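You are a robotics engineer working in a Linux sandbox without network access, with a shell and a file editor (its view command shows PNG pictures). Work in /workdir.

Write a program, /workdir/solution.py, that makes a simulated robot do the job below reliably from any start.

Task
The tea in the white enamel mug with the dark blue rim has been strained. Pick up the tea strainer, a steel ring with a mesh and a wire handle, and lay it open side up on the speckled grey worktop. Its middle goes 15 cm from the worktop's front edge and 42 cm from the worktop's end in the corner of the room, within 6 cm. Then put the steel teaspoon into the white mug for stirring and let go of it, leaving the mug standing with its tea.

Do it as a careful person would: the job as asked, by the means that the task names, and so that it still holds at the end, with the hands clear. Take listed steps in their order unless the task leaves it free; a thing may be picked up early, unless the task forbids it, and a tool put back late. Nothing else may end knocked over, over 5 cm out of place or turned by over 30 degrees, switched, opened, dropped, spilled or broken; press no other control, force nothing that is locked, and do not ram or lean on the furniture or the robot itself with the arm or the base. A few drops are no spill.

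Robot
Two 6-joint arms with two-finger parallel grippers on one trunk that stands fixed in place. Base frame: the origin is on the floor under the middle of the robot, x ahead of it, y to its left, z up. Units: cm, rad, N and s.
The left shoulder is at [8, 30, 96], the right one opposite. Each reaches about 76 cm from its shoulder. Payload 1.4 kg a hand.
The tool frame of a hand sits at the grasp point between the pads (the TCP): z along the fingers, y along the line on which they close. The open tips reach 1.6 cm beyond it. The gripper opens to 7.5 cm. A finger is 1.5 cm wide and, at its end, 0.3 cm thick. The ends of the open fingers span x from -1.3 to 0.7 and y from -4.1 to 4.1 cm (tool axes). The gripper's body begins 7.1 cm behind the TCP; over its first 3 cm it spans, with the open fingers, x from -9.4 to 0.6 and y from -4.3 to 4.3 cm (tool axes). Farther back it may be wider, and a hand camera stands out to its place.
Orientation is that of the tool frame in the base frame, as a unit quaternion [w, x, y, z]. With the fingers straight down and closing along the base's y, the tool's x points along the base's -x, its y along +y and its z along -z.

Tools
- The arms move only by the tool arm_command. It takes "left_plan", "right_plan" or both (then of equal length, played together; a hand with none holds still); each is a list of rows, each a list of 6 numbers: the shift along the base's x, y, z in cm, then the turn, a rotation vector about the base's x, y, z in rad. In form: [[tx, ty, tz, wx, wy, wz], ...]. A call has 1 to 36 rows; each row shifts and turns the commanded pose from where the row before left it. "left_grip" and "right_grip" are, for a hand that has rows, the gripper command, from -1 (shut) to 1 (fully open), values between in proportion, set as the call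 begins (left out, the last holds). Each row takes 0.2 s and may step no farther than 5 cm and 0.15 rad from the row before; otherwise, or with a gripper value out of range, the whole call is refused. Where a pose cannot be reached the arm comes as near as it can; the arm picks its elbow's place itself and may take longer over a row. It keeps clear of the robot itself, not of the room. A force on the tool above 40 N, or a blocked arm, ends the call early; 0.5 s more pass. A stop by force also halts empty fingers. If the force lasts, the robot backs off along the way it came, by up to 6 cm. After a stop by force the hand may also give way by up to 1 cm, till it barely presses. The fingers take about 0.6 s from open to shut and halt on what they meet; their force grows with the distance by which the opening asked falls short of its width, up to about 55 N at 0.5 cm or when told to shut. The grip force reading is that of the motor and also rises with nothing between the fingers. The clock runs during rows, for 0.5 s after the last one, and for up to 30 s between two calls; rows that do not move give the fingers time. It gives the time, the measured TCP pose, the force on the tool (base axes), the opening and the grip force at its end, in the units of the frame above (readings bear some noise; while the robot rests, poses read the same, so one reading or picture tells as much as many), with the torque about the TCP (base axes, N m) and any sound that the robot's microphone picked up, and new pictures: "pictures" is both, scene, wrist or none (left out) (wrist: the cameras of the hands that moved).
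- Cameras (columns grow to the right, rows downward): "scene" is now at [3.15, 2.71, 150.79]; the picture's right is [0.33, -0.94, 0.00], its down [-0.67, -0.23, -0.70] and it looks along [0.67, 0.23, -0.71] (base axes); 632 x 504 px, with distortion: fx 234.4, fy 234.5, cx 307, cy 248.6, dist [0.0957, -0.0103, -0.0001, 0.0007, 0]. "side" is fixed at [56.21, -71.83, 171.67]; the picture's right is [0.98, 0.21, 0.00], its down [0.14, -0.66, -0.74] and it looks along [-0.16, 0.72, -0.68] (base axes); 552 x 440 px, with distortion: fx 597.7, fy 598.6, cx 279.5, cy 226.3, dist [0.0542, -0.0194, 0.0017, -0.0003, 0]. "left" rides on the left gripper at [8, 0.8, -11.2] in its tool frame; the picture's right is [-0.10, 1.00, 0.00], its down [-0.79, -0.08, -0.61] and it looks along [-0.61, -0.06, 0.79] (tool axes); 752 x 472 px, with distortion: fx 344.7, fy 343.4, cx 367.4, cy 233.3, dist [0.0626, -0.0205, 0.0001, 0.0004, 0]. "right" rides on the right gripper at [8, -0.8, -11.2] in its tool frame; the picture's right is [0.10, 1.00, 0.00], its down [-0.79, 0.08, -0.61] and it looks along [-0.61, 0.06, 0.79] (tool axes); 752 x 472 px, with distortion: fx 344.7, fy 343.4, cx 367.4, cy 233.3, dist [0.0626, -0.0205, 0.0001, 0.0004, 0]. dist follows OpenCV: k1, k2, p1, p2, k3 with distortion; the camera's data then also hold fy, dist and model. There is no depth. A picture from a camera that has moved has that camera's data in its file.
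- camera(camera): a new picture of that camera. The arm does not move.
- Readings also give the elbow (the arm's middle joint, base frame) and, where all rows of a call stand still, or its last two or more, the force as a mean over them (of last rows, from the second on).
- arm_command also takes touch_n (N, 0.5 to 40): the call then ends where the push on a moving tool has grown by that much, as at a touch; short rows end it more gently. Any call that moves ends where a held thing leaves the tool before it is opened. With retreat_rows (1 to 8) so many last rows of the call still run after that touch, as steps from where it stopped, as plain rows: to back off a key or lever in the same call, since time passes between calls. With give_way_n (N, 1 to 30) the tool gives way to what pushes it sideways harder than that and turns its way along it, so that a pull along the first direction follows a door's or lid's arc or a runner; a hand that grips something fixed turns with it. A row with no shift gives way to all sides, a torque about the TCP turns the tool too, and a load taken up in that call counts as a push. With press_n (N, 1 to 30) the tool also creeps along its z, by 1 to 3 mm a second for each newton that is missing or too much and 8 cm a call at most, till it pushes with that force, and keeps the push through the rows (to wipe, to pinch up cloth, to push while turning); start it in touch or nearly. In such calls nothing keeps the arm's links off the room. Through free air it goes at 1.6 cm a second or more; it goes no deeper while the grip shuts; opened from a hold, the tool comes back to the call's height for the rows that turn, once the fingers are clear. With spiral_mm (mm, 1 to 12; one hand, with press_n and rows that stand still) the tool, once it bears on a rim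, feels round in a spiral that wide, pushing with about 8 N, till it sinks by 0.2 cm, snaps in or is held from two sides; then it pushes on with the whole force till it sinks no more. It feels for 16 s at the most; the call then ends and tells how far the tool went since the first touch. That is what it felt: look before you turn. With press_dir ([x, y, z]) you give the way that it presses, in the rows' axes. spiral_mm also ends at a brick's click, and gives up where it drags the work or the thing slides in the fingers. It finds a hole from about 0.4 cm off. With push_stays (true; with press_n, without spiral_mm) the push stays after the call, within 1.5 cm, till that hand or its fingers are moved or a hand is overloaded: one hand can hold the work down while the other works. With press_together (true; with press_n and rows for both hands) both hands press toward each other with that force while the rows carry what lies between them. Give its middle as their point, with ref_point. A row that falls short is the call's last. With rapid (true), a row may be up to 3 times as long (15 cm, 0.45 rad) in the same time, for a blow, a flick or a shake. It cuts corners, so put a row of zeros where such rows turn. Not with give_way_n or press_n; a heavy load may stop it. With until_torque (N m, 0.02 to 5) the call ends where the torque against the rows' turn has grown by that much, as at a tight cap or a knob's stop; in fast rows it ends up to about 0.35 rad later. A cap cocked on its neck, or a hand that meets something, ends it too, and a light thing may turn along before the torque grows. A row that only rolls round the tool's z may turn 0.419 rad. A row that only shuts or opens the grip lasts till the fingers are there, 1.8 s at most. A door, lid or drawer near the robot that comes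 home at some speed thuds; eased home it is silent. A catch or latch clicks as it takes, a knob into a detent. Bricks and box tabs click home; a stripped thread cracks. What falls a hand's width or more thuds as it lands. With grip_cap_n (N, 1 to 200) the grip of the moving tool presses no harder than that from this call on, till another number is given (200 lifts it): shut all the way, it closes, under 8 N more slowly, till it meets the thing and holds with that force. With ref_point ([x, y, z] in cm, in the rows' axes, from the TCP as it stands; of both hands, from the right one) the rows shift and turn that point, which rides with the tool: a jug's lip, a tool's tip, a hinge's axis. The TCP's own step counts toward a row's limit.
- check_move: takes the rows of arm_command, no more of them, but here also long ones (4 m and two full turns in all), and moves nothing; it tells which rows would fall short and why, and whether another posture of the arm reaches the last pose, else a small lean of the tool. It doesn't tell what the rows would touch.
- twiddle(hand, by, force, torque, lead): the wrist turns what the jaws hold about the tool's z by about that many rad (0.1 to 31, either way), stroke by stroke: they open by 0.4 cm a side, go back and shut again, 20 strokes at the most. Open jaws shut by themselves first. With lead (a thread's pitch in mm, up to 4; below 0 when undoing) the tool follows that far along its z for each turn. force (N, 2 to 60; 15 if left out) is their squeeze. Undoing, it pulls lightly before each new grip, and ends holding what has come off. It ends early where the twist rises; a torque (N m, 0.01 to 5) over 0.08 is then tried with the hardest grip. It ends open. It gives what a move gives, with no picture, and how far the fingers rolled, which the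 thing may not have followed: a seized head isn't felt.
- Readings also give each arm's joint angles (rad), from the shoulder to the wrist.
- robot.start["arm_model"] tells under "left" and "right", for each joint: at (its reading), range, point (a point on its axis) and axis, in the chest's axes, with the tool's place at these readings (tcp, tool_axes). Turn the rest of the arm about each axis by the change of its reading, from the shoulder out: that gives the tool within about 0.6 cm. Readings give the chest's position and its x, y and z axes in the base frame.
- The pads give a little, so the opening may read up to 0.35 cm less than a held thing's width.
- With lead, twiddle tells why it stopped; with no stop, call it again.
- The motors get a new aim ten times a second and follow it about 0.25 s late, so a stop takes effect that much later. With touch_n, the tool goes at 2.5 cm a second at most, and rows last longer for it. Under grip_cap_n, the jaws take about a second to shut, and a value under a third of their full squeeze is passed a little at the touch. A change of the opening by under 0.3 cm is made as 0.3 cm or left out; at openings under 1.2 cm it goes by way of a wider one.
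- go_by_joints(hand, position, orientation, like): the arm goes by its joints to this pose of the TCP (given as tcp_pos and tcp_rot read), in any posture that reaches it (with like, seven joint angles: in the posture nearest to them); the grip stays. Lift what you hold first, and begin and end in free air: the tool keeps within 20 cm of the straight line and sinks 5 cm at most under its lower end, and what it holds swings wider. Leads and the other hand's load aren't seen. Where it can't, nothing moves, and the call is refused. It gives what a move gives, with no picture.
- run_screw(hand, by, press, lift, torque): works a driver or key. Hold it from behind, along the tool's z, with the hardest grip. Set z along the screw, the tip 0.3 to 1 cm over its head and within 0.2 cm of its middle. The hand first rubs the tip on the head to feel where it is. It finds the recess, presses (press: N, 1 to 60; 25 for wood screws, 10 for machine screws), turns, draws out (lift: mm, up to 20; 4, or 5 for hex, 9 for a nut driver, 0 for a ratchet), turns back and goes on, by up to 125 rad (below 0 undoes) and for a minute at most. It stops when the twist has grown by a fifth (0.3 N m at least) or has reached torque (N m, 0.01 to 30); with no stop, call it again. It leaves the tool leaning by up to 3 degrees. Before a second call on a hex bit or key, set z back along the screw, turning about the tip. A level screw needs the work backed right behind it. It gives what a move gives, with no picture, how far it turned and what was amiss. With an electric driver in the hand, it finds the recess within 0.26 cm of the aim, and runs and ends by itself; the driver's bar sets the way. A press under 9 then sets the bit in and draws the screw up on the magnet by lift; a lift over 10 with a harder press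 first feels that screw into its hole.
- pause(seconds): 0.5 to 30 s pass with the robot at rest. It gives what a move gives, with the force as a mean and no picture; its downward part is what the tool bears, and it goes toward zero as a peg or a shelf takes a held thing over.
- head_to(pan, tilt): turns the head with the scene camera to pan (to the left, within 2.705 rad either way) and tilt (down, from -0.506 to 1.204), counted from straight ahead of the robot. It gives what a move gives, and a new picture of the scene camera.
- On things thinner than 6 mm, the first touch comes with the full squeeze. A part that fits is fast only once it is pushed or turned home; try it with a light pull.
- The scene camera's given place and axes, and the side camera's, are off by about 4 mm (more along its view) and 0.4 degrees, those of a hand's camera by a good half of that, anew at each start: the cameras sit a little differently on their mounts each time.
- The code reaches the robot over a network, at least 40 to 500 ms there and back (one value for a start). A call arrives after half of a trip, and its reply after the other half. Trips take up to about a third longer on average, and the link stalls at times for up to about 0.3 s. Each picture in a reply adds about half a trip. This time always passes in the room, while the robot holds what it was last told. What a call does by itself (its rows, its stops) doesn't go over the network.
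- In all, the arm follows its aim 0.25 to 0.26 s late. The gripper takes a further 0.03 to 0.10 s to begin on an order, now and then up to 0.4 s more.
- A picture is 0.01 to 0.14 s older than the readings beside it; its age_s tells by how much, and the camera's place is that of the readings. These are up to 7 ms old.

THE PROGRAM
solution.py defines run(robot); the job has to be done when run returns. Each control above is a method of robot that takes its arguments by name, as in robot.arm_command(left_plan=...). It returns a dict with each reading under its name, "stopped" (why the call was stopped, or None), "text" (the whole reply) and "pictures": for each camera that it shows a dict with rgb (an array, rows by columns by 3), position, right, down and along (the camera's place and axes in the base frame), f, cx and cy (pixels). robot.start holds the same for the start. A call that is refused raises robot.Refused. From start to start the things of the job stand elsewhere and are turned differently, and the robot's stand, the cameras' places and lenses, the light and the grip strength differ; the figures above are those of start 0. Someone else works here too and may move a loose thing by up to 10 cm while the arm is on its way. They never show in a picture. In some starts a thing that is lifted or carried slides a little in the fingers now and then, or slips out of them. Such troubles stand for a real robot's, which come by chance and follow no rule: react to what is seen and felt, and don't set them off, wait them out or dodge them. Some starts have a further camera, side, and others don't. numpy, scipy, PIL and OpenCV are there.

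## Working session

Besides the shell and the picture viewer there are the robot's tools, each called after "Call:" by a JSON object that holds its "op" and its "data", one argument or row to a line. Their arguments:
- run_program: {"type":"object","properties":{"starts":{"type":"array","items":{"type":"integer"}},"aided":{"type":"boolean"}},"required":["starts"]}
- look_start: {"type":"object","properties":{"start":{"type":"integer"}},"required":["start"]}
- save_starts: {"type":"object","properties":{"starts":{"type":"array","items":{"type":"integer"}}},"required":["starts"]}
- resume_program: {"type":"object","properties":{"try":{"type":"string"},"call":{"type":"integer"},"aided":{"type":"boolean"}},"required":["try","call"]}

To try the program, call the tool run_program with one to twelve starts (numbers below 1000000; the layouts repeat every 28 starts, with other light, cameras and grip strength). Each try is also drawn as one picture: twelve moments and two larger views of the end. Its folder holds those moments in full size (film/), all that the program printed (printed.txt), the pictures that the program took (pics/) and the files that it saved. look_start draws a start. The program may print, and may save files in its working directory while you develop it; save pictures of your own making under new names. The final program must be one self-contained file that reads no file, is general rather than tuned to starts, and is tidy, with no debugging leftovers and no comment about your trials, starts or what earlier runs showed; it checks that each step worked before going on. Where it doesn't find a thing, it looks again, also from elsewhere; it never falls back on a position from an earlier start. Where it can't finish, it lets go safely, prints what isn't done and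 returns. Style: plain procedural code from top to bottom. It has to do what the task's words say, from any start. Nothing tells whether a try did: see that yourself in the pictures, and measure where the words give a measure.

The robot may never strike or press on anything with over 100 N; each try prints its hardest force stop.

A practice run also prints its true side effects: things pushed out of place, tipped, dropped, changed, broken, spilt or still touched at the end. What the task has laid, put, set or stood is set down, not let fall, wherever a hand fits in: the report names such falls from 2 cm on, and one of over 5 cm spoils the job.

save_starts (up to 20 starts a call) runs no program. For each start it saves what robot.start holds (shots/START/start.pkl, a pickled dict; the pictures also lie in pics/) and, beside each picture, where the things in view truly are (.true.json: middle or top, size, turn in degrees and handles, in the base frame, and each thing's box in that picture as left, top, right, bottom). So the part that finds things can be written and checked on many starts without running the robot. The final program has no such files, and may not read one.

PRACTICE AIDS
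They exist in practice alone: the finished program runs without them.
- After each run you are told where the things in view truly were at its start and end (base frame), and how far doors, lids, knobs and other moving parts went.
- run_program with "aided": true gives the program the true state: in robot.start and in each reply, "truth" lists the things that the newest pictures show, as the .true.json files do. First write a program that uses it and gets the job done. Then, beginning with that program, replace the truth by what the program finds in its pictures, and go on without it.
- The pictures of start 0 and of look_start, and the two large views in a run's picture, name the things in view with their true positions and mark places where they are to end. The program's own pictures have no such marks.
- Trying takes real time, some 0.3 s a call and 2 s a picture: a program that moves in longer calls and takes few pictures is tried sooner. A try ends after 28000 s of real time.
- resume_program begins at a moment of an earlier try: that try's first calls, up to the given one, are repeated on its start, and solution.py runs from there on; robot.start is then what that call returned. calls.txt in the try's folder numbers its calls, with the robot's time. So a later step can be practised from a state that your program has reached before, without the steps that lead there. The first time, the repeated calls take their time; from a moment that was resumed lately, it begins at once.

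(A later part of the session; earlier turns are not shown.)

Call:
{"op": "run_program", "data": {
  "starts": [114,118,122],
  "aided": true
}}

```text
start 114: the program ran to its end; ended at 265 s after 109 calls; force stops 0; side effects: none; picture: runs/027_start114/film.png
truly, at the start (base frame, cm): tea strainer middle [44.7, 5.8, 100.7], turned -90.0 degrees; store unit worktop top [68.4, -8.0, 91.0], turned -90.0 degrees; teaspoon middle [59.4, -8.2, 91.7], turned -107.0 degrees; enamel mug middle [45.0, 4.0, 95.0], turned -80.0 degrees; mug middle [51.0, 34.7, 95.7], turned -90.0 degrees; folded cleaning cloth middle [53.0, -30.0, 91.3], its own corners [[44.9, -21.8, 91.1], [44.8, -22.5, 91.3], [45.3, -22.4, 91.4], [45.6, -22.1, 91.6]], 26% lying open; marker pen middle [50.0, -50.0, 91.9], turned -20.0 degrees; top store unit drawer middle [62.2, 35.7, 77.9], slid to 0.0 (shut 0.0, open 47.5); kettle switch middle [65.3, 38.3, 94.8], turned to 0.0 degrees (shut 0.0, open 14.0); labelled sachet middle [68.0, -27.0, 91.4]; left store unit cupboard drawer middle [62.2, -10.4, 77.9], slid to 0.0 (shut 0.0, open 47.5); labelled sachet middle [68.0, -40.0, 91.4]; second store unit drawer middle [62.2, 35.7, 63.5], slid to 0.0 (shut 0.0, open 47.5); batch card middle [51.0, -65.0, 91.0], its own corners [[46.8, -58.9, 91.0], [47.7, -71.6, 91.0], [55.2, -71.1, 91.0], [54.3, -58.4, 91.0]], 100% lying open; right store unit cupboard drawer middle [62.2, -54.1, 77.9], slid to 0.0 (shut 0.0, open 47.5)
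truly, at the end (base frame, cm): tea strainer middle [52.1, 20.6, 93.4], turned 1.0 degrees; store unit worktop top [68.4, -8.0, 91.0], turned -90.0 degrees; teaspoon middle [46.0, 5.5, 96.6], turned 170.0 degrees; enamel mug middle [45.0, 4.0, 95.0], turned -80.0 degrees; mug middle [51.0, 34.7, 95.7], turned -90.0 degrees; marker pen middle [50.0, -50.0, 91.9], turned -20.0 degrees; folded cleaning cloth middle [53.0, -30.0, 91.3], its own corners [[44.9, -21.8, 91.1], [44.8, -22.5, 91.3], [45.3, -22.4, 91.4], [45.6, -22.1, 91.6]], 26% lying open; batch card middle [51.0, -65.0, 91.0], its own corners [[46.8, -58.9, 91.0], [47.7, -71.6, 91.0], [55.2, -71.1, 91.0], [54.3, -58.4, 91.0]], 100% lying open
truly, parts that move: top store unit drawer slides from 0 (shut) to 475 (open) mm: 0 at the start, 0 to 0 on the way, 0 at the end; kettle switch turns from 0 (shut) to 14 (open) degrees: 0 at the start, 0 to 0 on the way, 0 at the end; left store unit cupboard drawer slides from 0 (shut) to 475 (open) mm: 0 at the start, 0 to 0 on the way, 0 at the end; second store unit drawer slides from 0 (shut) to 475 (open) mm: 0 at the start, 0 to 0 on the way, 0 at the end; right store unit cupboard drawer slides from 0 (shut) to 475 (open) mm: 0 at the start, 0 to 0 on the way, 0 at the end; kettle lid turns from 0 (shut) to 82 (open) degrees: -0 at the start, -0 to -0 on the way, -0 at the end
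Setback: the spoon isn't where it was expected

start 118: the program ran to its end; ended at 183 s after 70 calls; force stops 0; side effects: none; picture: runs/027_start118/film.png
truly, at the start (base frame, cm): tea strainer middle [42.3, 5.8, 100.7], turned -90.0 degrees; store unit worktop top [63.4, -8.0, 91.0], turned -90.0 degrees; teaspoon middle [43.4, -12.4, 91.7], turned -38.0 degrees; enamel mug middle [42.6, 4.0, 95.0], turned -80.0 degrees; mug middle [48.6, 34.7, 95.7], turned -90.0 degrees; marker pen middle [45.0, -50.0, 91.9], turned -20.0 degrees; batch card middle [46.0, -65.0, 91.0], its own corners [[41.8, -58.9, 91.0], [42.7, -71.6, 91.0], [50.2, -71.1, 91.0], [49.3, -58.4, 91.0]], 100% lying open; folded cleaning cloth middle [48.0, -30.0, 91.3], its own corners [[39.9, -21.8, 91.1], [39.8, -22.5, 91.3], [40.3, -22.4, 91.4], [40.6, -22.1, 91.6]], 26% lying open; kettle switch middle [60.3, 38.3, 94.8], turned to 0.0 degrees (shut 0.0, open 14.0); top store unit drawer middle [57.2, 35.7, 77.9], slid to 0.0 (shut 0.0, open 47.5); kettle middle [70.0, 40.7, 102.4], turned -90.0 degrees; labelled sachet middle [63.0, -40.0, 91.4]; kettle lid middle [70.1, 43.5, 112.5], turned to -0.0 degrees (shut 0.0, open 82.0); right store unit cupboard drawer middle [57.2, -54.1, 77.9], slid to 0.0 (shut 0.0, open 47.5); kettle base middle [70.0, 43.8, 92.1], turned -90.0 degrees
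truly, at the end (base frame, cm): tea strainer middle [46.8, 19.3, 93.4], turned 2.0 degrees; store unit worktop top [63.4, -8.0, 91.0], turned -90.0 degrees; teaspoon middle [42.8, 7.5, 96.9], turned -107.0 degrees; enamel mug middle [42.6, 4.0, 95.0], turned -80.0 degrees; marker pen middle [45.0, -50.0, 91.9], turned -20.0 degrees; mug middle [48.6, 34.7, 95.7], turned -90.0 degrees; folded cleaning cloth middle [48.0, -30.0, 91.3], its own corners [[39.9, -21.8, 91.1], [39.8, -22.5, 91.3], [40.3, -22.4, 91.4], [40.6, -22.1, 91.6]], 26% lying open; batch card middle [46.0, -65.0, 91.0], its own corners [[41.8, -58.9, 91.0], [42.7, -71.6, 91.0], [50.2, -71.1, 91.0], [49.3, -58.4, 91.0]], 100% lying open; kettle switch middle [60.3, 38.3, 94.8], turned to 0.0 degrees (shut 0.0, open 14.0); labelled sachet middle [63.0, -40.0, 91.4]
truly, parts that move: kettle switch turns from 0 (shut) to 14 (open) degrees: 0 at the start, 0 to 0 on the way, 0 at the end; top store unit drawer slides from 0 (shut) to 475 (open) mm: 0 at the start, 0 to 0 on the way, 0 at the end; kettle lid turns from 0 (shut) to 82 (open) degrees: -0 at the start, -0 to -0 on the way, -0 at the end; right store unit cupboard drawer slides from 0 (shut) to 475 (open) mm: 0 at the start, 0 to 0 on the way, 0 at the end; left store unit cupboard drawer slides from 0 (shut) to 475 (open) mm: 0 at the start, 0 to 0 on the way, 0 at the end; second store unit drawer slides from 0 (shut) to 475 (open) mm: 0 at the start, 0 to 0 on the way, 0 at the end

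start 122: the program ran to its end; ended at 239 s after 124 calls; force stops 0; side effects: none; picture: runs/027_start122/film.png
truly, at the start (base frame, cm): tea strainer middle [49.7, 6.9, 100.7], turned -90.0 degrees; store unit worktop top [68.4, -3.0, 91.0], turned -90.0 degrees; teaspoon middle [48.9, -6.6, 91.7], turned -159.0 degrees; enamel mug middle [50.0, 5.1, 95.0], turned -80.0 degrees; folded cleaning cloth middle [53.0, -25.0, 91.3], its own corners [[44.9, -16.8, 91.1], [44.8, -17.5, 91.3], [45.3, -17.4, 91.4], [45.6, -17.1, 91.6]], 26% lying open; marker pen middle [50.0, -45.0, 91.9], turned -20.0 degrees; mug middle [56.1, 35.8, 95.7], turned -90.0 degrees; top store unit drawer middle [62.2, 40.7, 77.9], slid to 0.0 (shut 0.0, open 47.5); batch card middle [51.0, -60.0, 91.0], its own corners [[46.8, -53.9, 91.0], [47.7, -66.6, 91.0], [55.2, -66.1, 91.0], [54.3, -53.4, 91.0]], 100% lying open; labelled sachet middle [68.0, -35.0, 91.4]; kettle switch middle [65.3, 43.3, 94.8], turned to 0.0 degrees (shut 0.0, open 14.0); right store unit cupboard drawer middle [62.2, -49.1, 77.9], slid to 0.0 (shut 0.0, open 47.5); labelled sachet middle [68.0, -22.0, 91.4]; left store unit cupboard drawer middle [62.2, -5.4, 77.9], slid to 0.0 (shut 0.0, open 47.5); second store unit drawer middle [62.2, 40.7, 63.5], slid to 0.0 (shut 0.0, open 47.5)
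truly, at the end (base frame, cm): tea strainer middle [52.2, 23.7, 93.4], turned -17.0 degrees; store unit worktop top [68.4, -3.0, 91.0], turned -90.0 degrees; teaspoon middle [48.4, 5.7, 96.6], turned 66.0 degrees; enamel mug middle [50.0, 5.1, 95.0], turned -80.0 degrees; marker pen middle [50.0, -45.0, 91.9], turned -20.0 degrees; mug middle [56.1, 35.8, 95.7], turned -90.0 degrees; batch card middle [51.0, -60.0, 91.0], its own corners [[46.8, -53.9, 91.0], [47.7, -66.6, 91.0], [55.2, -66.1, 91.0], [54.3, -53.4, 91.0]], 100% lying open; folded cleaning cloth middle [53.0, -25.0, 91.3], its own corners [[44.9, -16.8, 91.1], [44.8, -17.5, 91.3], [45.3, -17.4, 91.4], [45.6, -17.1, 91.6]], 26% lying open
truly, parts that move: top store unit drawer slides from 0 (shut) to 475 (open) mm: 0 at the start, 0 to 0 on the way, 0 at the end; kettle switch turns from 0 (shut) to 14 (open) degrees: 0 at the start, 0 to 0 on the way, 0 at the end; right store unit cupboard drawer slides from 0 (shut) to 475 (open) mm: 0 at the start, 0 to 0 on the way, 0 at the end; left store unit cupboard drawer slides from 0 (shut) to 475 (open) mm: 0 at the start, 0 to 0 on the way, 0 at the end; second store unit drawer slides from 0 (shut) to 475 (open) mm: 0 at the start, 0 to 0 on the way, 0 at the end; kettle lid turns from 0 (shut) to 82 (open) degrees: -0 at the start, -0 to -0 on the way, -0 at the end
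```

```bash
cd /workdir && python3 - <<'EOF'
import glob,re,os
n=0
for f in sorted(glob.glob('runs/*/notes.txt')):
    L=open(f).read().split('\n'); n+=1
    cur=None;last=''
    for i,l in enumerate(L):
        if 'strainer plan' in l: cur='strainer'
        if 'spoon plan' in l: cur='spoon'
        if re.search(r'\d+ (shut|lifted|over) ',l): last=l
        if '!!' in l and 'held thing' in l or 'SETBACK' in l and 'lost its load' in l:
            print(f.split('/')[1],cur,l.strip()[:42],'|',last.strip()[:75],'|',(L[i+2] if i+2<len(L) else '').strip()[:70])
print(n)
EOF
grep -c "held thing" runs/*/printed.txt | grep -v ':0'
```

```text
006_start23 spoon !! call 38 stopped in row 6 (right hand):  | 37 lifted open 0.67 56.9 Fz -3.9 miss [-0.3 -0.1 -1.1] thing [56.4 -13.1 93 | spoon plan [right 1 0 45 0 0 18.74 to 64.4 -12 15 0 1.71 23.45]
006_start3 spoon !! call 37 stopped in row 5 (right hand):  | 36 lifted open 0.68 55.1 Fz -3.4 miss [-0.1 -0.2 -0.4] thing [48.3 -11.1 93 | spoon plan [right -3.3 0 30 0 0 0 1.25]
009_start18 None !! call 191 stopped in row 4 (right hand): |  | touch [0.37 0.46 0.33 0.29 0.05 -0] [0.8 2.8 2.5 1.9 4 3.9 6.1] lag 1.
009_start18 None !! call 212 stopped in row 4 (right hand): |  | touch [0.34 0.49 0.36 0.1 0.02 0.06] [1.8 2.2 2.7 2.4 4 7.6 9.2] lag 1
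009_start4 None !! call 61 stopped in row 4 (right hand):  |  | touch [0.2 0.04 0.02] [1.3 4.5 5.1 6.6] lag 0.75
010_start26 spoon !! call 81 stopped in row 3 (right hand):  | 80 lifted open 0.7 Fz -2.9 true [48.7 -15.9 94.6] 151 13 off [1.2 0 -0.4] | mugs 0.39 0.26
010_start26 spoon !! call 104 stopped in row 12 (right hand) | 103 lifted open 0.13 Fz 1.9 true [50.7 -15.4 95.3] 157 84 off [0.2 0.5 0] | mugs 0.39 0.27
010_start26 spoon !! call 156 stopped in row 6 (right hand): | 155 shut open 0.55 Fz 4.6 true [49.6 -15 91.7] 8 13 off [-1.7 -0.5 -0.7] | mugs 0.39 0.27
010_start3 spoon !! call 64 stopped in row 1 (right hand):  | 63 lifted open 0.68 Fz -3.5 true [48.4 -16.3 93.1] 19 21 off [-3.1 -0.5 -2. | mugs 0.42 0.24
012_start24 strainer !! call 18 stopped in row 3 (left hand): t | 17 lifted open 1.67 Fz -2.8 true [58.5 5.6 101.5] -89 9 off [-0.9 -1.1 -1.1 | 18 down open 0 Fz -1.8 true [60.5 10.2 99.1] -113 14 off [-2.8 2.3 -8.
012_start24 strainer !! call 71 stopped in row 5 (left hand): t | 70 shut open 1.6 Fz 0.8 true [72.6 15.6 93.4] -61 2 off [-0.4 -0.4 0.2] | 73 down open 0.2 Fz 3.5 true [73.7 15.8 93.9] -72 55 off [0.2 -0.1 -0.
015_start17 strainer !! call 16 stopped in row 5 (left hand): t | 15 shut open 1.64 Fz 2.1 true [65.1 2.1 100.7] -89 9 off [-0.3 0 0.4] | 17 over open 0.19 Fz 2.2 true [67.4 20.9 97.9] -19 28 off [-0.9 1.3 -0
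018_start61 spoon !! call 54 stopped in row 6 (right hand):  | 53 lifted open 0.66 Fz -2.8 true [55.2 -12.4 93.9] -162 2 off [-0.8 -0.4 -0 | 54 down open 0 Fz 0.4 true [60.3 -10.9 91.7] -166 0 off [4.6 1.2 -12]
022_start77 spoon !! call 84 stopped in row 14 (left hand):  | 83 lifted open 0.7 Fz -4.1 true [54.7 -13.4 93.2] -9 16 off [0.8 0.1 -0.3] | 84 down open 0 Fz -0.4 true [49.7 -9.9 91.8] 130 178 off [-4.5 -4.9 -1
024_start49 spoon !! call 54 stopped in row 5 (right hand):  | 53 shut open 0.4 Fz 3.9 true [56.6 -13.8 91.7] 101 18 off [0.5 0.1 -0.6] | 54 down open 0 Fz 0.5 true [55.4 -16 91.8] 115 178 off [-0.6 -1.9 -4.4
024_start49 spoon !! call 88 stopped in row 5 (right hand):  | 87 shut open 0.43 Fz 1.3 true [56.1 -15.7 91.8] 115 176 off [0.9 0.6 -0.3] | 88 down open 0 Fz 1.2 true [57.8 -15.5 91.8] 103 176 off [1 -0.3 -4.6]
024_start49 spoon !! call 159 stopped in row 6 (left hand):  | 158 lifted open 0.7 Fz -2.9 true [51.5 -12.3 93.5] -48 174 off [0.1 -0.6 -0 | 159 down open 0 Fz -2.1 true [50.3 -9.6 91.7] -44 163 off [-1.4 -0.6 -
81
runs/010_start26/printed.txt:3
runs/010_start3/printed.txt:1
runs/012_start24/printed.txt:2
runs/015_start17/printed.txt:1
runs/018_start61/printed.txt:1
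runs/022_start77/printed.txt:1
runs/024_start49/printed.txt:3
runs/025_start112/printed.txt:1
runs/026_start114/printed.txt:4
runs/026_start115/printed.txt:1
runs/026_start117/printed.txt:2
runs/026_start118/printed.txt:1
runs/026_start122/printed.txt:2
```

```bash
cd /workdir && for s in 114 118 122; do echo $s; ls runs/026_start$s/pics | grep png | tr '\n' ' ' | sed 's/.png//g'; echo; done; awk '{printf "%s:%s%s ", $1,$2,substr($4,1,1)}' runs/026_start114/calls.txt; echo; echo; awk '{printf "%s:%s%s ", $1,$2,substr($4,1,1)}' runs/026_start122/calls.txt
```

```text
114
000_left 000_right 000_scene 000_side 003_scene 004_scene 007_left 010_left 012_left 017_left 034_left 038_scene 041_right 043_right 055_right 069_scene 072_right 075_scene 078_right 080_right 089_right 101_right 114_scene 116_right 119_scene 122_right 124_right 136_right 151_scene 153_right 156_scene 159_right 161_right 171_right 182_right 194_right 214_scene 216_right 219_right 229_right 241_scene 243_right 245_scene 247_right 249_right 262_right 280_scene 282_right 284_right 295_right 304_scene 311_scene 313_right 315_scene 317_left 
118
000_left 000_right 000_scene 000_side 003_scene 004_scene 007_left 010_left 012_left 018_left 036_left 042_right 045_scene 048_left 050_left 053_scene 056_right 058_right 069_right 087_scene 090_left 092_left 105_left 121_scene 123_left 126_scene 127_scene 128_scene 129_scene 130_scene 132_left 136_right 139_right 141_right 154_right 165_scene 172_scene 173_scene 175_right 177_scene 179_left 
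122
000_left 000_right 000_scene 000_side 003_scene 004_scene 007_left 010_left 012_left 017_left 036_left 040_scene 043_right 045_right 058_right 068_right 082_scene 085_right 088_scene 091_right 093_right 105_right 115_right 135_scene 138_left 141_left 155_left 166_left 178_scene 180_left 183_scene 186_left 189_left 203_left 212_left 221_scene 228_scene 230_left 232_scene 234_left 
1:2.3a 2:4.7a 3:6.1h 4:6.5c 5:15.7a 6:16.6a 7:22.7a 8:23.6a 9:26.4a 10:27.3a 11:29.6a 12:31.4a 13:32.3a 14:33.2a 15:38.7a 16:40.4a 17:46.0a 18:47.3a 19:48.2a 20:49.2a 21:50.1a 22:51.1a 23:53.0a 24:54.8a 25:55.9a 26:57.8a 27:58.8a 28:64.5a 29:66.1a 30:66.3c 31:86.5a 32:87.4a 33:89.5a 34:90.5a 35:92.8a 36:94.5a 37:95.4a 38:96.4a 39:97.3a 40:98.2a 41:99.2a 42:100.2a 43:101.1a 44:102.0a 45:104.3a 46:105.3a 47:106.8a 48:108.8a 49:110.0a 50:111.9a 51:113.6a 52:114.8a 53:119.7a 54:121.4a 55:121.6c 56:131.0a 57:131.9a 58:139.9a 59:140.2c 60:159.7a 61:160.7a 62:163.3a 63:164.2a 64:167.4a 65:169.2a 66:170.2a 67:171.1a 68:172.0a 69:173.0a 70:173.9a 71:174.8a 72:177.8a 73:178.9a 74:179.8a 75:180.8a 76:181.7a 77:182.7a 78:183.6a 79:184.5a 80:185.4a 81:186.4a 82:187.3a 83:190.2a 84:191.1a 85:192.6a 86:194.5a 87:197.1a 88:198.7a 89:200.4a 90:201.5a 91:205.6a 92:207.1a 93:207.3c 94:217.0a 95:217.9a 96:226.0a 97:226.2c 98:245.2a 99:246.1a 100:248.8a 101:249.9a 102:253.0a 103:254.5a 104:255.4a 105:256.4a 106:257.3a 107:258.3a 108:259.2a 109:260.1a 110:261.1a 111:262.0a 112:262.9a 113:265.9a 114:266.9a 115:269.6a 116:271.1a 117:272.6a 118:274.5a 119:277.0a 120:278.5a 121:280.2a 122:281.4a 123:285.6a 124:287.4a 125:287.6c 126:297.2a 127:298.1a 128:306.2a 129:306.4c 130:325.3a 131:326.2a 132:328.9a 133:329.9a 134:332.8a 135:334.6a 136:335.5a 137:336.5a 138:337.4a 139:338.4a 140:339.4a 141:340.3a 142:341.2a 143:342.2a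 144:345.0a 145:346.3a 146:347.3a 147:348.2a 148:349.1a 149:350.0a 150:351.0a 151:352.0a 152:352.9a 153:353.8a 154:356.6a 155:358.0a 156:358.9a 157:359.9a 158:360.9a 159:361.8a 160:362.9a 161:363.8a 162:364.7a 163:365.7a 164:366.6a 165:369.6a 166:370.6a 167:372.1a 168:374.1a 169:378.5a 170:379.8a 171:380.8a 172:381.7a 173:382.6a 174:383.6a 175:384.5a 176:385.4a 177:386.4a 178:387.9a 179:389.6a 180:390.7a 181:394.6a 182:396.1a 183:396.4c 184:413.7a 185:414.6a 186:417.7a 187:418.6a 188:421.7a 189:423.0a 190:423.9a 191:424.9a 192:425.8a 193:426.7a 194:427.7a 195:428.6a 196:429.6a 197:430.5a 198:433.5a 199:434.8a 200:436.4a 201:438.3a 202:441.0a 203:442.6a 204:444.3a 205:445.5a 206:450.1a 207:451.9a 208:452.1c 209:461.5a 210:462.4a 211:470.6a 212:470.8c 213:489.9a 214:490.8a 215:493.5a 216:494.4a 217:497.4a 218:499.1a 219:500.1a 220:501.0a 221:502.0a 222:502.9a 223:503.8a 224:504.8a 225:505.7a 226:506.6a 227:507.5a 228:508.4a 229:511.4a 230:512.4a 231:513.9a 232:515.9a 233:518.5a 234:519.9a 235:520.8a 236:521.7a 237:522.7a 238:523.6a 239:524.5a 240:526.0a 241:527.8a 242:529.0a 243:532.9a 244:534.6a 245:534.8c 246:551.6a 247:552.5a 248:555.9a 249:556.8a 250:559.9a 251:561.2a 252:562.1a 253:563.1a 254:564.0a 255:564.9a 256:565.9a 257:566.8a 258:567.7a 259:568.7a 260:571.5a 261:572.4a 262:574.0a 263:575.9a 264:581.2a 265:582.2a 266:583.1a 267:584.0a 268:584.3c 269:588.5a 270:590.0a 271:591.8a 272:592.9a 273:598.7a 274:600.5a 275:600.7c 276:610.2a 277:611.2a 278:619.2a 279:619.4c 280:625.3a 281:626.3a 282:632.0a 

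1:2.3a 2:4.6a 3:5.8h 4:5.9c 5:15.1a 6:15.8a 7:22.2a 8:23.0a 9:25.5a 10:26.3a 11:28.4a 12:30.2a 13:31.0a 14:31.8a 15:37.1a 16:38.7a 17:43.4a 18:44.5a 19:45.3a 20:46.1a 21:46.9a 22:47.7a 23:48.5a 24:49.2a 25:50.8a 26:52.4a 27:53.4a 28:55.6a 29:56.4a 30:61.9a 31:63.2a 32:63.3c 33:82.2a 34:82.9a 35:84.9a 36:85.7a 37:87.8a 38:89.2a 39:90.0a 40:90.8a 41:91.5a 42:92.3a 43:93.1a 44:93.9a 45:94.7a 46:95.5a 47:96.2a 48:97.9a 49:98.7a 50:99.5a 51:100.3a 52:101.0a 53:101.8a 54:102.6a 55:103.4a 56:104.2a 57:106.2a 58:107.0a 59:108.4a 60:110.0a 61:111.3a 62:112.7a 63:114.2a 64:115.2a 65:119.2a 66:120.8a 67:120.8c 68:130.2a 69:131.0a 70:138.9a 71:138.9c 72:157.8a 73:158.6a 74:161.3a 75:162.1a 76:164.9a 77:166.2a 78:167.0a 79:167.8a 80:168.6a 81:169.4a 82:170.1a 83:170.9a 84:171.7a 85:172.5a 86:173.3a 87:175.8a 88:176.6a 89:177.4a 90:178.2a 91:178.9a 92:179.7a 93:180.5a 94:181.3a 95:182.1a 96:184.8a 97:185.6a 98:187.0a 99:188.6a 100:194.3a 101:195.5a 102:196.2a 103:197.0a 104:197.8a 105:198.6a 106:199.4a 107:201.2a 108:202.8a 109:203.8a 110:210.1a 111:211.4a 112:211.5c 113:229.4a 114:230.1a 115:232.9a 116:233.9a 117:234.6a 118:237.1a 119:238.3a 120:239.2a 121:240.0a 122:240.8a 123:241.5a 124:242.3a 125:243.1a 126:243.9a 127:244.7a 128:245.5a 129:246.2a 130:247.0a 131:249.6a 132:250.6a 133:251.4a 134:252.2a 135:252.9a 136:253.7a 137:254.5a 138:255.3a 139:256.1a 140:256.8a 141:259.6a 142:260.4a 143:261.8a 144:263.6a 145:264.9a 146:266.2a 147:267.8a 148:268.8a 149:273.9a 150:275.5a 151:275.5c 152:284.3a 153:285.1a 154:292.4a 155:292.5c 156:310.7a 157:311.5a 158:314.2a 159:315.1a 160:315.9a 161:318.5a 162:319.7a 163:320.4a 164:321.2a 165:322.0a 166:322.8a 167:323.6a 168:324.4a 169:325.1a 170:325.9a 171:326.7a 172:327.5a 173:328.3a 174:330.7a 175:331.7a 176:332.5a 177:333.3a 178:334.1a 179:334.9a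 180:335.6a 181:336.4a 182:337.2a 183:339.8a 184:340.6a 185:342.0a 186:343.6a 187:351.5a 188:352.5a 189:353.3a 190:353.4c 191:357.4a 192:358.8a 193:360.4a 194:361.3a 195:365.2a 196:366.8a 197:366.9c 198:376.0a 199:376.8a 200:384.3a 201:384.4c 202:390.2a 203:391.0a 204:396.5a 
```

```bash
cd /workdir && cat > solution.py <<'EOF'
def run(robot):
    s = robot.start
    print({k: s[k] for k in s if k.startswith("right_") and k[6:] in ("opening", "grip_force", "tcp_pos")})
    robot.camera(camera="right")
EOF
```

```text
(no output)
```

Call:
{"op": "resume_program", "data": {
  "try": "026_start114",
  "call": 48,
  "aided": true
}}

```text
start 114: the program ran to its end; ended at 109 s after 1 calls; force stops 0; side effects: none; picture: runs/028_start114/film.png
truly, at the start (base frame, cm): tea strainer middle [44.7, 5.8, 100.7], turned -90.0 degrees; store unit worktop top [68.4, -8.0, 91.0], turned -90.0 degrees; teaspoon middle [59.4, -8.2, 91.7], turned -107.0 degrees; enamel mug middle [45.0, 4.0, 95.0], turned -80.0 degrees; mug middle [51.0, 34.7, 95.7], turned -90.0 degrees; folded cleaning cloth middle [53.0, -30.0, 91.3], its own corners [[44.9, -21.8, 91.1], [44.8, -22.5, 91.3], [45.3, -22.4, 91.4], [45.6, -22.1, 91.6]], 26% lying open; marker pen middle [50.0, -50.0, 91.9], turned -20.0 degrees; top store unit drawer middle [62.2, 35.7, 77.9], slid to 0.0 (shut 0.0, open 47.5); kettle switch middle [65.3, 38.3, 94.8], turned to 0.0 degrees (shut 0.0, open 14.0); labelled sachet middle [68.0, -27.0, 91.4]; left store unit cupboard drawer middle [62.2, -10.4, 77.9], slid to 0.0 (shut 0.0, open 47.5); labelled sachet middle [68.0, -40.0, 91.4]; second store unit drawer middle [62.2, 35.7, 63.5], slid to 0.0 (shut 0.0, open 47.5); batch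 card middle [51.0, -65.0, 91.0], its own corners [[46.8, -58.9, 91.0], [47.7, -71.6, 91.0], [55.2, -71.1, 91.0], [54.3, -58.4, 91.0]], 100% lying open; right store unit cupboard drawer middle [62.2, -54.1, 77.9], slid to 0.0 (shut 0.0, open 47.5)
truly, at the end (base frame, cm): tea strainer middle [52.7, 21.2, 93.4], turned 2.0 degrees; store unit worktop top [68.4, -8.0, 91.0], turned -90.0 degrees; teaspoon middle [59.3, -7.9, 91.7], turned -111.0 degrees; enamel mug middle [45.0, 4.0, 95.0], turned -80.0 degrees; left store unit cupboard drawer middle [62.2, -10.4, 77.9], slid to 0.0 (shut 0.0, open 47.5); labelled sachet middle [68.0, -27.0, 91.4]; folded cleaning cloth middle [53.0, -30.0, 91.3], its own corners [[44.9, -21.8, 91.1], [44.8, -22.5, 91.3], [45.3, -22.4, 91.4], [45.6, -22.1, 91.6]], 26% lying open; water jug middle [81.0, -10.0, 101.5], turned -90.0 degrees; mug middle [51.0, 34.7, 95.7], turned -90.0 degrees; funnel middle [83.0, -32.0, 97.2], turned -90.0 degrees; teapot middle [82.0, 15.0, 96.9], turned -70.0 degrees; teapot lid middle [82.1, 14.7, 103.9], turned -70.0 degrees
truly, parts that move: top store unit drawer slides from 0 (shut) to 475 (open) mm: 0 at the start, 0 to 0 on the way, 0 at the end; kettle switch turns from 0 (shut) to 14 (open) degrees: 0 at the start, 0 to 0 on the way, 0 at the end; left store unit cupboard drawer slides from 0 (shut) to 475 (open) mm: 0 at the start, 0 to 0 on the way, 0 at the end; second store unit drawer slides from 0 (shut) to 475 (open) mm: 0 at the start, 0 to 0 on the way, 0 at the end; right store unit cupboard drawer slides from 0 (shut) to 475 (open) mm: 0 at the start, 0 to 0 on the way, 0 at the end; kettle lid turns from 0 (shut) to 82 (open) degrees: -0 at the start, -0 to -0 on the way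, -0 at the end
{'right_tcp_pos': [59.72, -9.47, 94.2], 'right_opening': 0.6, 'right_grip_force': 0.0}
```

Call:
{"op": "resume_program", "data": {
  "try": "026_start114",
  "call": 86,
  "aided": true
}}

```text
start 114: the program ran to its end; ended at 195 s after 1 calls; force stops 0; side effects: teaspoon is still touched; picture: runs/029_start114/film.png
truly, at the start (base frame, cm): tea strainer middle [44.7, 5.8, 100.7], turned -90.0 degrees; store unit worktop top [68.4, -8.0, 91.0], turned -90.0 degrees; teaspoon middle [59.4, -8.2, 91.7], turned -107.0 degrees; enamel mug middle [45.0, 4.0, 95.0], turned -80.0 degrees; mug middle [51.0, 34.7, 95.7], turned -90.0 degrees; folded cleaning cloth middle [53.0, -30.0, 91.3], its own corners [[44.9, -21.8, 91.1], [44.8, -22.5, 91.3], [45.3, -22.4, 91.4], [45.6, -22.1, 91.6]], 26% lying open; marker pen middle [50.0, -50.0, 91.9], turned -20.0 degrees; top store unit drawer middle [62.2, 35.7, 77.9], slid to 0.0 (shut 0.0, open 47.5); kettle switch middle [65.3, 38.3, 94.8], turned to 0.0 degrees (shut 0.0, open 14.0); labelled sachet middle [68.0, -27.0, 91.4]; left store unit cupboard drawer middle [62.2, -10.4, 77.9], slid to 0.0 (shut 0.0, open 47.5); labelled sachet middle [68.0, -40.0, 91.4]; second store unit drawer middle [62.2, 35.7, 63.5], slid to 0.0 (shut 0.0, open 47.5); batch card middle [51.0, -65.0, 91.0], its own corners [[46.8, -58.9, 91.0], [47.7, -71.6, 91.0], [55.2, -71.1, 91.0], [54.3, -58.4, 91.0]], 100% lying open; right store unit cupboard drawer middle [62.2, -54.1, 77.9], slid to 0.0 (shut 0.0, open 47.5)
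truly, at the end (base frame, cm): tea strainer middle [52.7, 21.2, 93.4], turned 2.0 degrees; store unit worktop top [68.4, -8.0, 91.0], turned -90.0 degrees; teaspoon middle [59.3, -8.0, 94.0], turned -112.0 degrees; enamel mug middle [45.0, 4.0, 95.0], turned -80.0 degrees; left store unit cupboard drawer middle [62.2, -10.4, 77.9], slid to 0.0 (shut 0.0, open 47.5); labelled sachet middle [68.0, -27.0, 91.4]; folded cleaning cloth middle [53.0, -30.0, 91.3], its own corners [[44.9, -21.8, 91.1], [44.8, -22.5, 91.3], [45.3, -22.4, 91.4], [45.6, -22.1, 91.6]], 26% lying open; water jug middle [81.0, -10.0, 101.5], turned -90.0 degrees; mug middle [51.0, 34.7, 95.7], turned -90.0 degrees; funnel middle [83.0, -32.0, 97.2], turned -90.0 degrees; teapot middle [82.0, 15.0, 96.9], turned -70.0 degrees; teapot lid middle [82.1, 14.7, 103.9], turned -70.0 degrees
truly, parts that move: top store unit drawer slides from 0 (shut) to 475 (open) mm: 0 at the start, 0 to 0 on the way, 0 at the end; kettle switch turns from 0 (shut) to 14 (open) degrees: 0 at the start, 0 to 0 on the way, 0 at the end; left store unit cupboard drawer slides from 0 (shut) to 475 (open) mm: 0 at the start, 0 to 0 on the way, 0 at the end; second store unit drawer slides from 0 (shut) to 475 (open) mm: 0 at the start, 0 to 0 on the way, 0 at the end; right store unit cupboard drawer slides from 0 (shut) to 475 (open) mm: 0 at the start, 0 to 0 on the way, 0 at the end
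{'right_tcp_pos': [59.39, -9.41, 94.22], 'right_opening': 0.43, 'right_grip_force': 57.0}
```

Call:
{"op": "resume_program", "data": {
  "try": "026_start122",
  "call": 60,
  "aided": true
}}

```text
start 122: the program ran to its end; ended at 110 s after 1 calls; force stops 0; side effects: none; picture: runs/030_start122/film.png
truly, at the start (base frame, cm): tea strainer middle [49.7, 6.9, 100.7], turned -90.0 degrees; store unit worktop top [68.4, -3.0, 91.0], turned -90.0 degrees; teaspoon middle [48.9, -6.6, 91.7], turned -159.0 degrees; enamel mug middle [50.0, 5.1, 95.0], turned -80.0 degrees; folded cleaning cloth middle [53.0, -25.0, 91.3], its own corners [[44.9, -16.8, 91.1], [44.8, -17.5, 91.3], [45.3, -17.4, 91.4], [45.6, -17.1, 91.6]], 26% lying open; marker pen middle [50.0, -45.0, 91.9], turned -20.0 degrees; mug middle [56.1, 35.8, 95.7], turned -90.0 degrees; top store unit drawer middle [62.2, 40.7, 77.9], slid to 0.0 (shut 0.0, open 47.5); batch card middle [51.0, -60.0, 91.0], its own corners [[46.8, -53.9, 91.0], [47.7, -66.6, 91.0], [55.2, -66.1, 91.0], [54.3, -53.4, 91.0]], 100% lying open; labelled sachet middle [68.0, -35.0, 91.4]; kettle switch middle [65.3, 43.3, 94.8], turned to 0.0 degrees (shut 0.0, open 14.0); right store unit cupboard drawer middle [62.2, -49.1, 77.9], slid to 0.0 (shut 0.0, open 47.5); labelled sachet middle [68.0, -22.0, 91.4]; left store unit cupboard drawer middle [62.2, -5.4, 77.9], slid to 0.0 (shut 0.0, open 47.5); second store unit drawer middle [62.2, 40.7, 63.5], slid to 0.0 (shut 0.0, open 47.5)
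truly, at the end (base frame, cm): tea strainer middle [52.7, 24.1, 93.4], turned -17.0 degrees; store unit worktop top [68.4, -3.0, 91.0], turned -90.0 degrees; teaspoon middle [49.3, -6.4, 91.9], turned -157.0 degrees; enamel mug middle [50.0, 5.1, 95.0], turned -80.0 degrees; folded cleaning cloth middle [53.0, -25.0, 91.3], its own corners [[44.9, -16.8, 91.1], [44.8, -17.5, 91.3], [45.3, -17.4, 91.4], [45.6, -17.1, 91.6]], 26% lying open; left store unit cupboard drawer middle [62.2, -5.4, 77.9], slid to 0.0 (shut 0.0, open 47.5); labelled sachet middle [68.0, -22.0, 91.4]; water jug middle [81.0, -5.0, 101.5], turned -90.0 degrees; labelled sachet middle [68.0, -35.0, 91.4]; mug middle [56.1, 35.8, 95.7], turned -90.0 degrees; funnel middle [83.0, -27.0, 97.2], turned -90.0 degrees; teapot middle [82.0, 20.0, 96.9], turned -70.0 degrees; teapot lid middle [82.1, 19.7, 103.9], turned -70.0 degrees
truly, parts that move: top store unit drawer slides from 0 (shut) to 475 (open) mm: 0 at the start, 0 to 0 on the way, 0 at the end; kettle switch turns from 0 (shut) to 14 (open) degrees: 0 at the start, 0 to 0 on the way, 0 at the end; right store unit cupboard drawer slides from 0 (shut) to 475 (open) mm: 0 at the start, 0 to 0 on the way, 0 at the end; left store unit cupboard drawer slides from 0 (shut) to 475 (open) mm: 0 at the start, 0 to 0 on the way, 0 at the end; second store unit drawer slides from 0 (shut) to 475 (open) mm: 0 at the start, 0 to 0 on the way, 0 at the end; kettle lid turns from 0 (shut) to 82 (open) degrees: -0 at the start, -0 to -0 on the way, -0 at the end
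{'right_tcp_pos': [47.79, -7.25, 94.77], 'right_opening': 0.62, 'right_grip_force': 0.1}
```

```bash
cd /workdir && cp final_v1.py solution.py && md5sum solution.py && ls -d runs/02[89]* runs/03* && ls runs/02[89]*/pics runs/03*/pics
```

```text
562ed248b1e99f985e0a959a57bb29e5  solution.py
runs/028_start114
runs/029_start114
runs/030_start122
runs/028_start114/pics:
063_right.json
063_right.png

runs/029_start114/pics:
111_right.json
111_right.png

runs/030_start122/pics:
077_right.json
077_right.png
```

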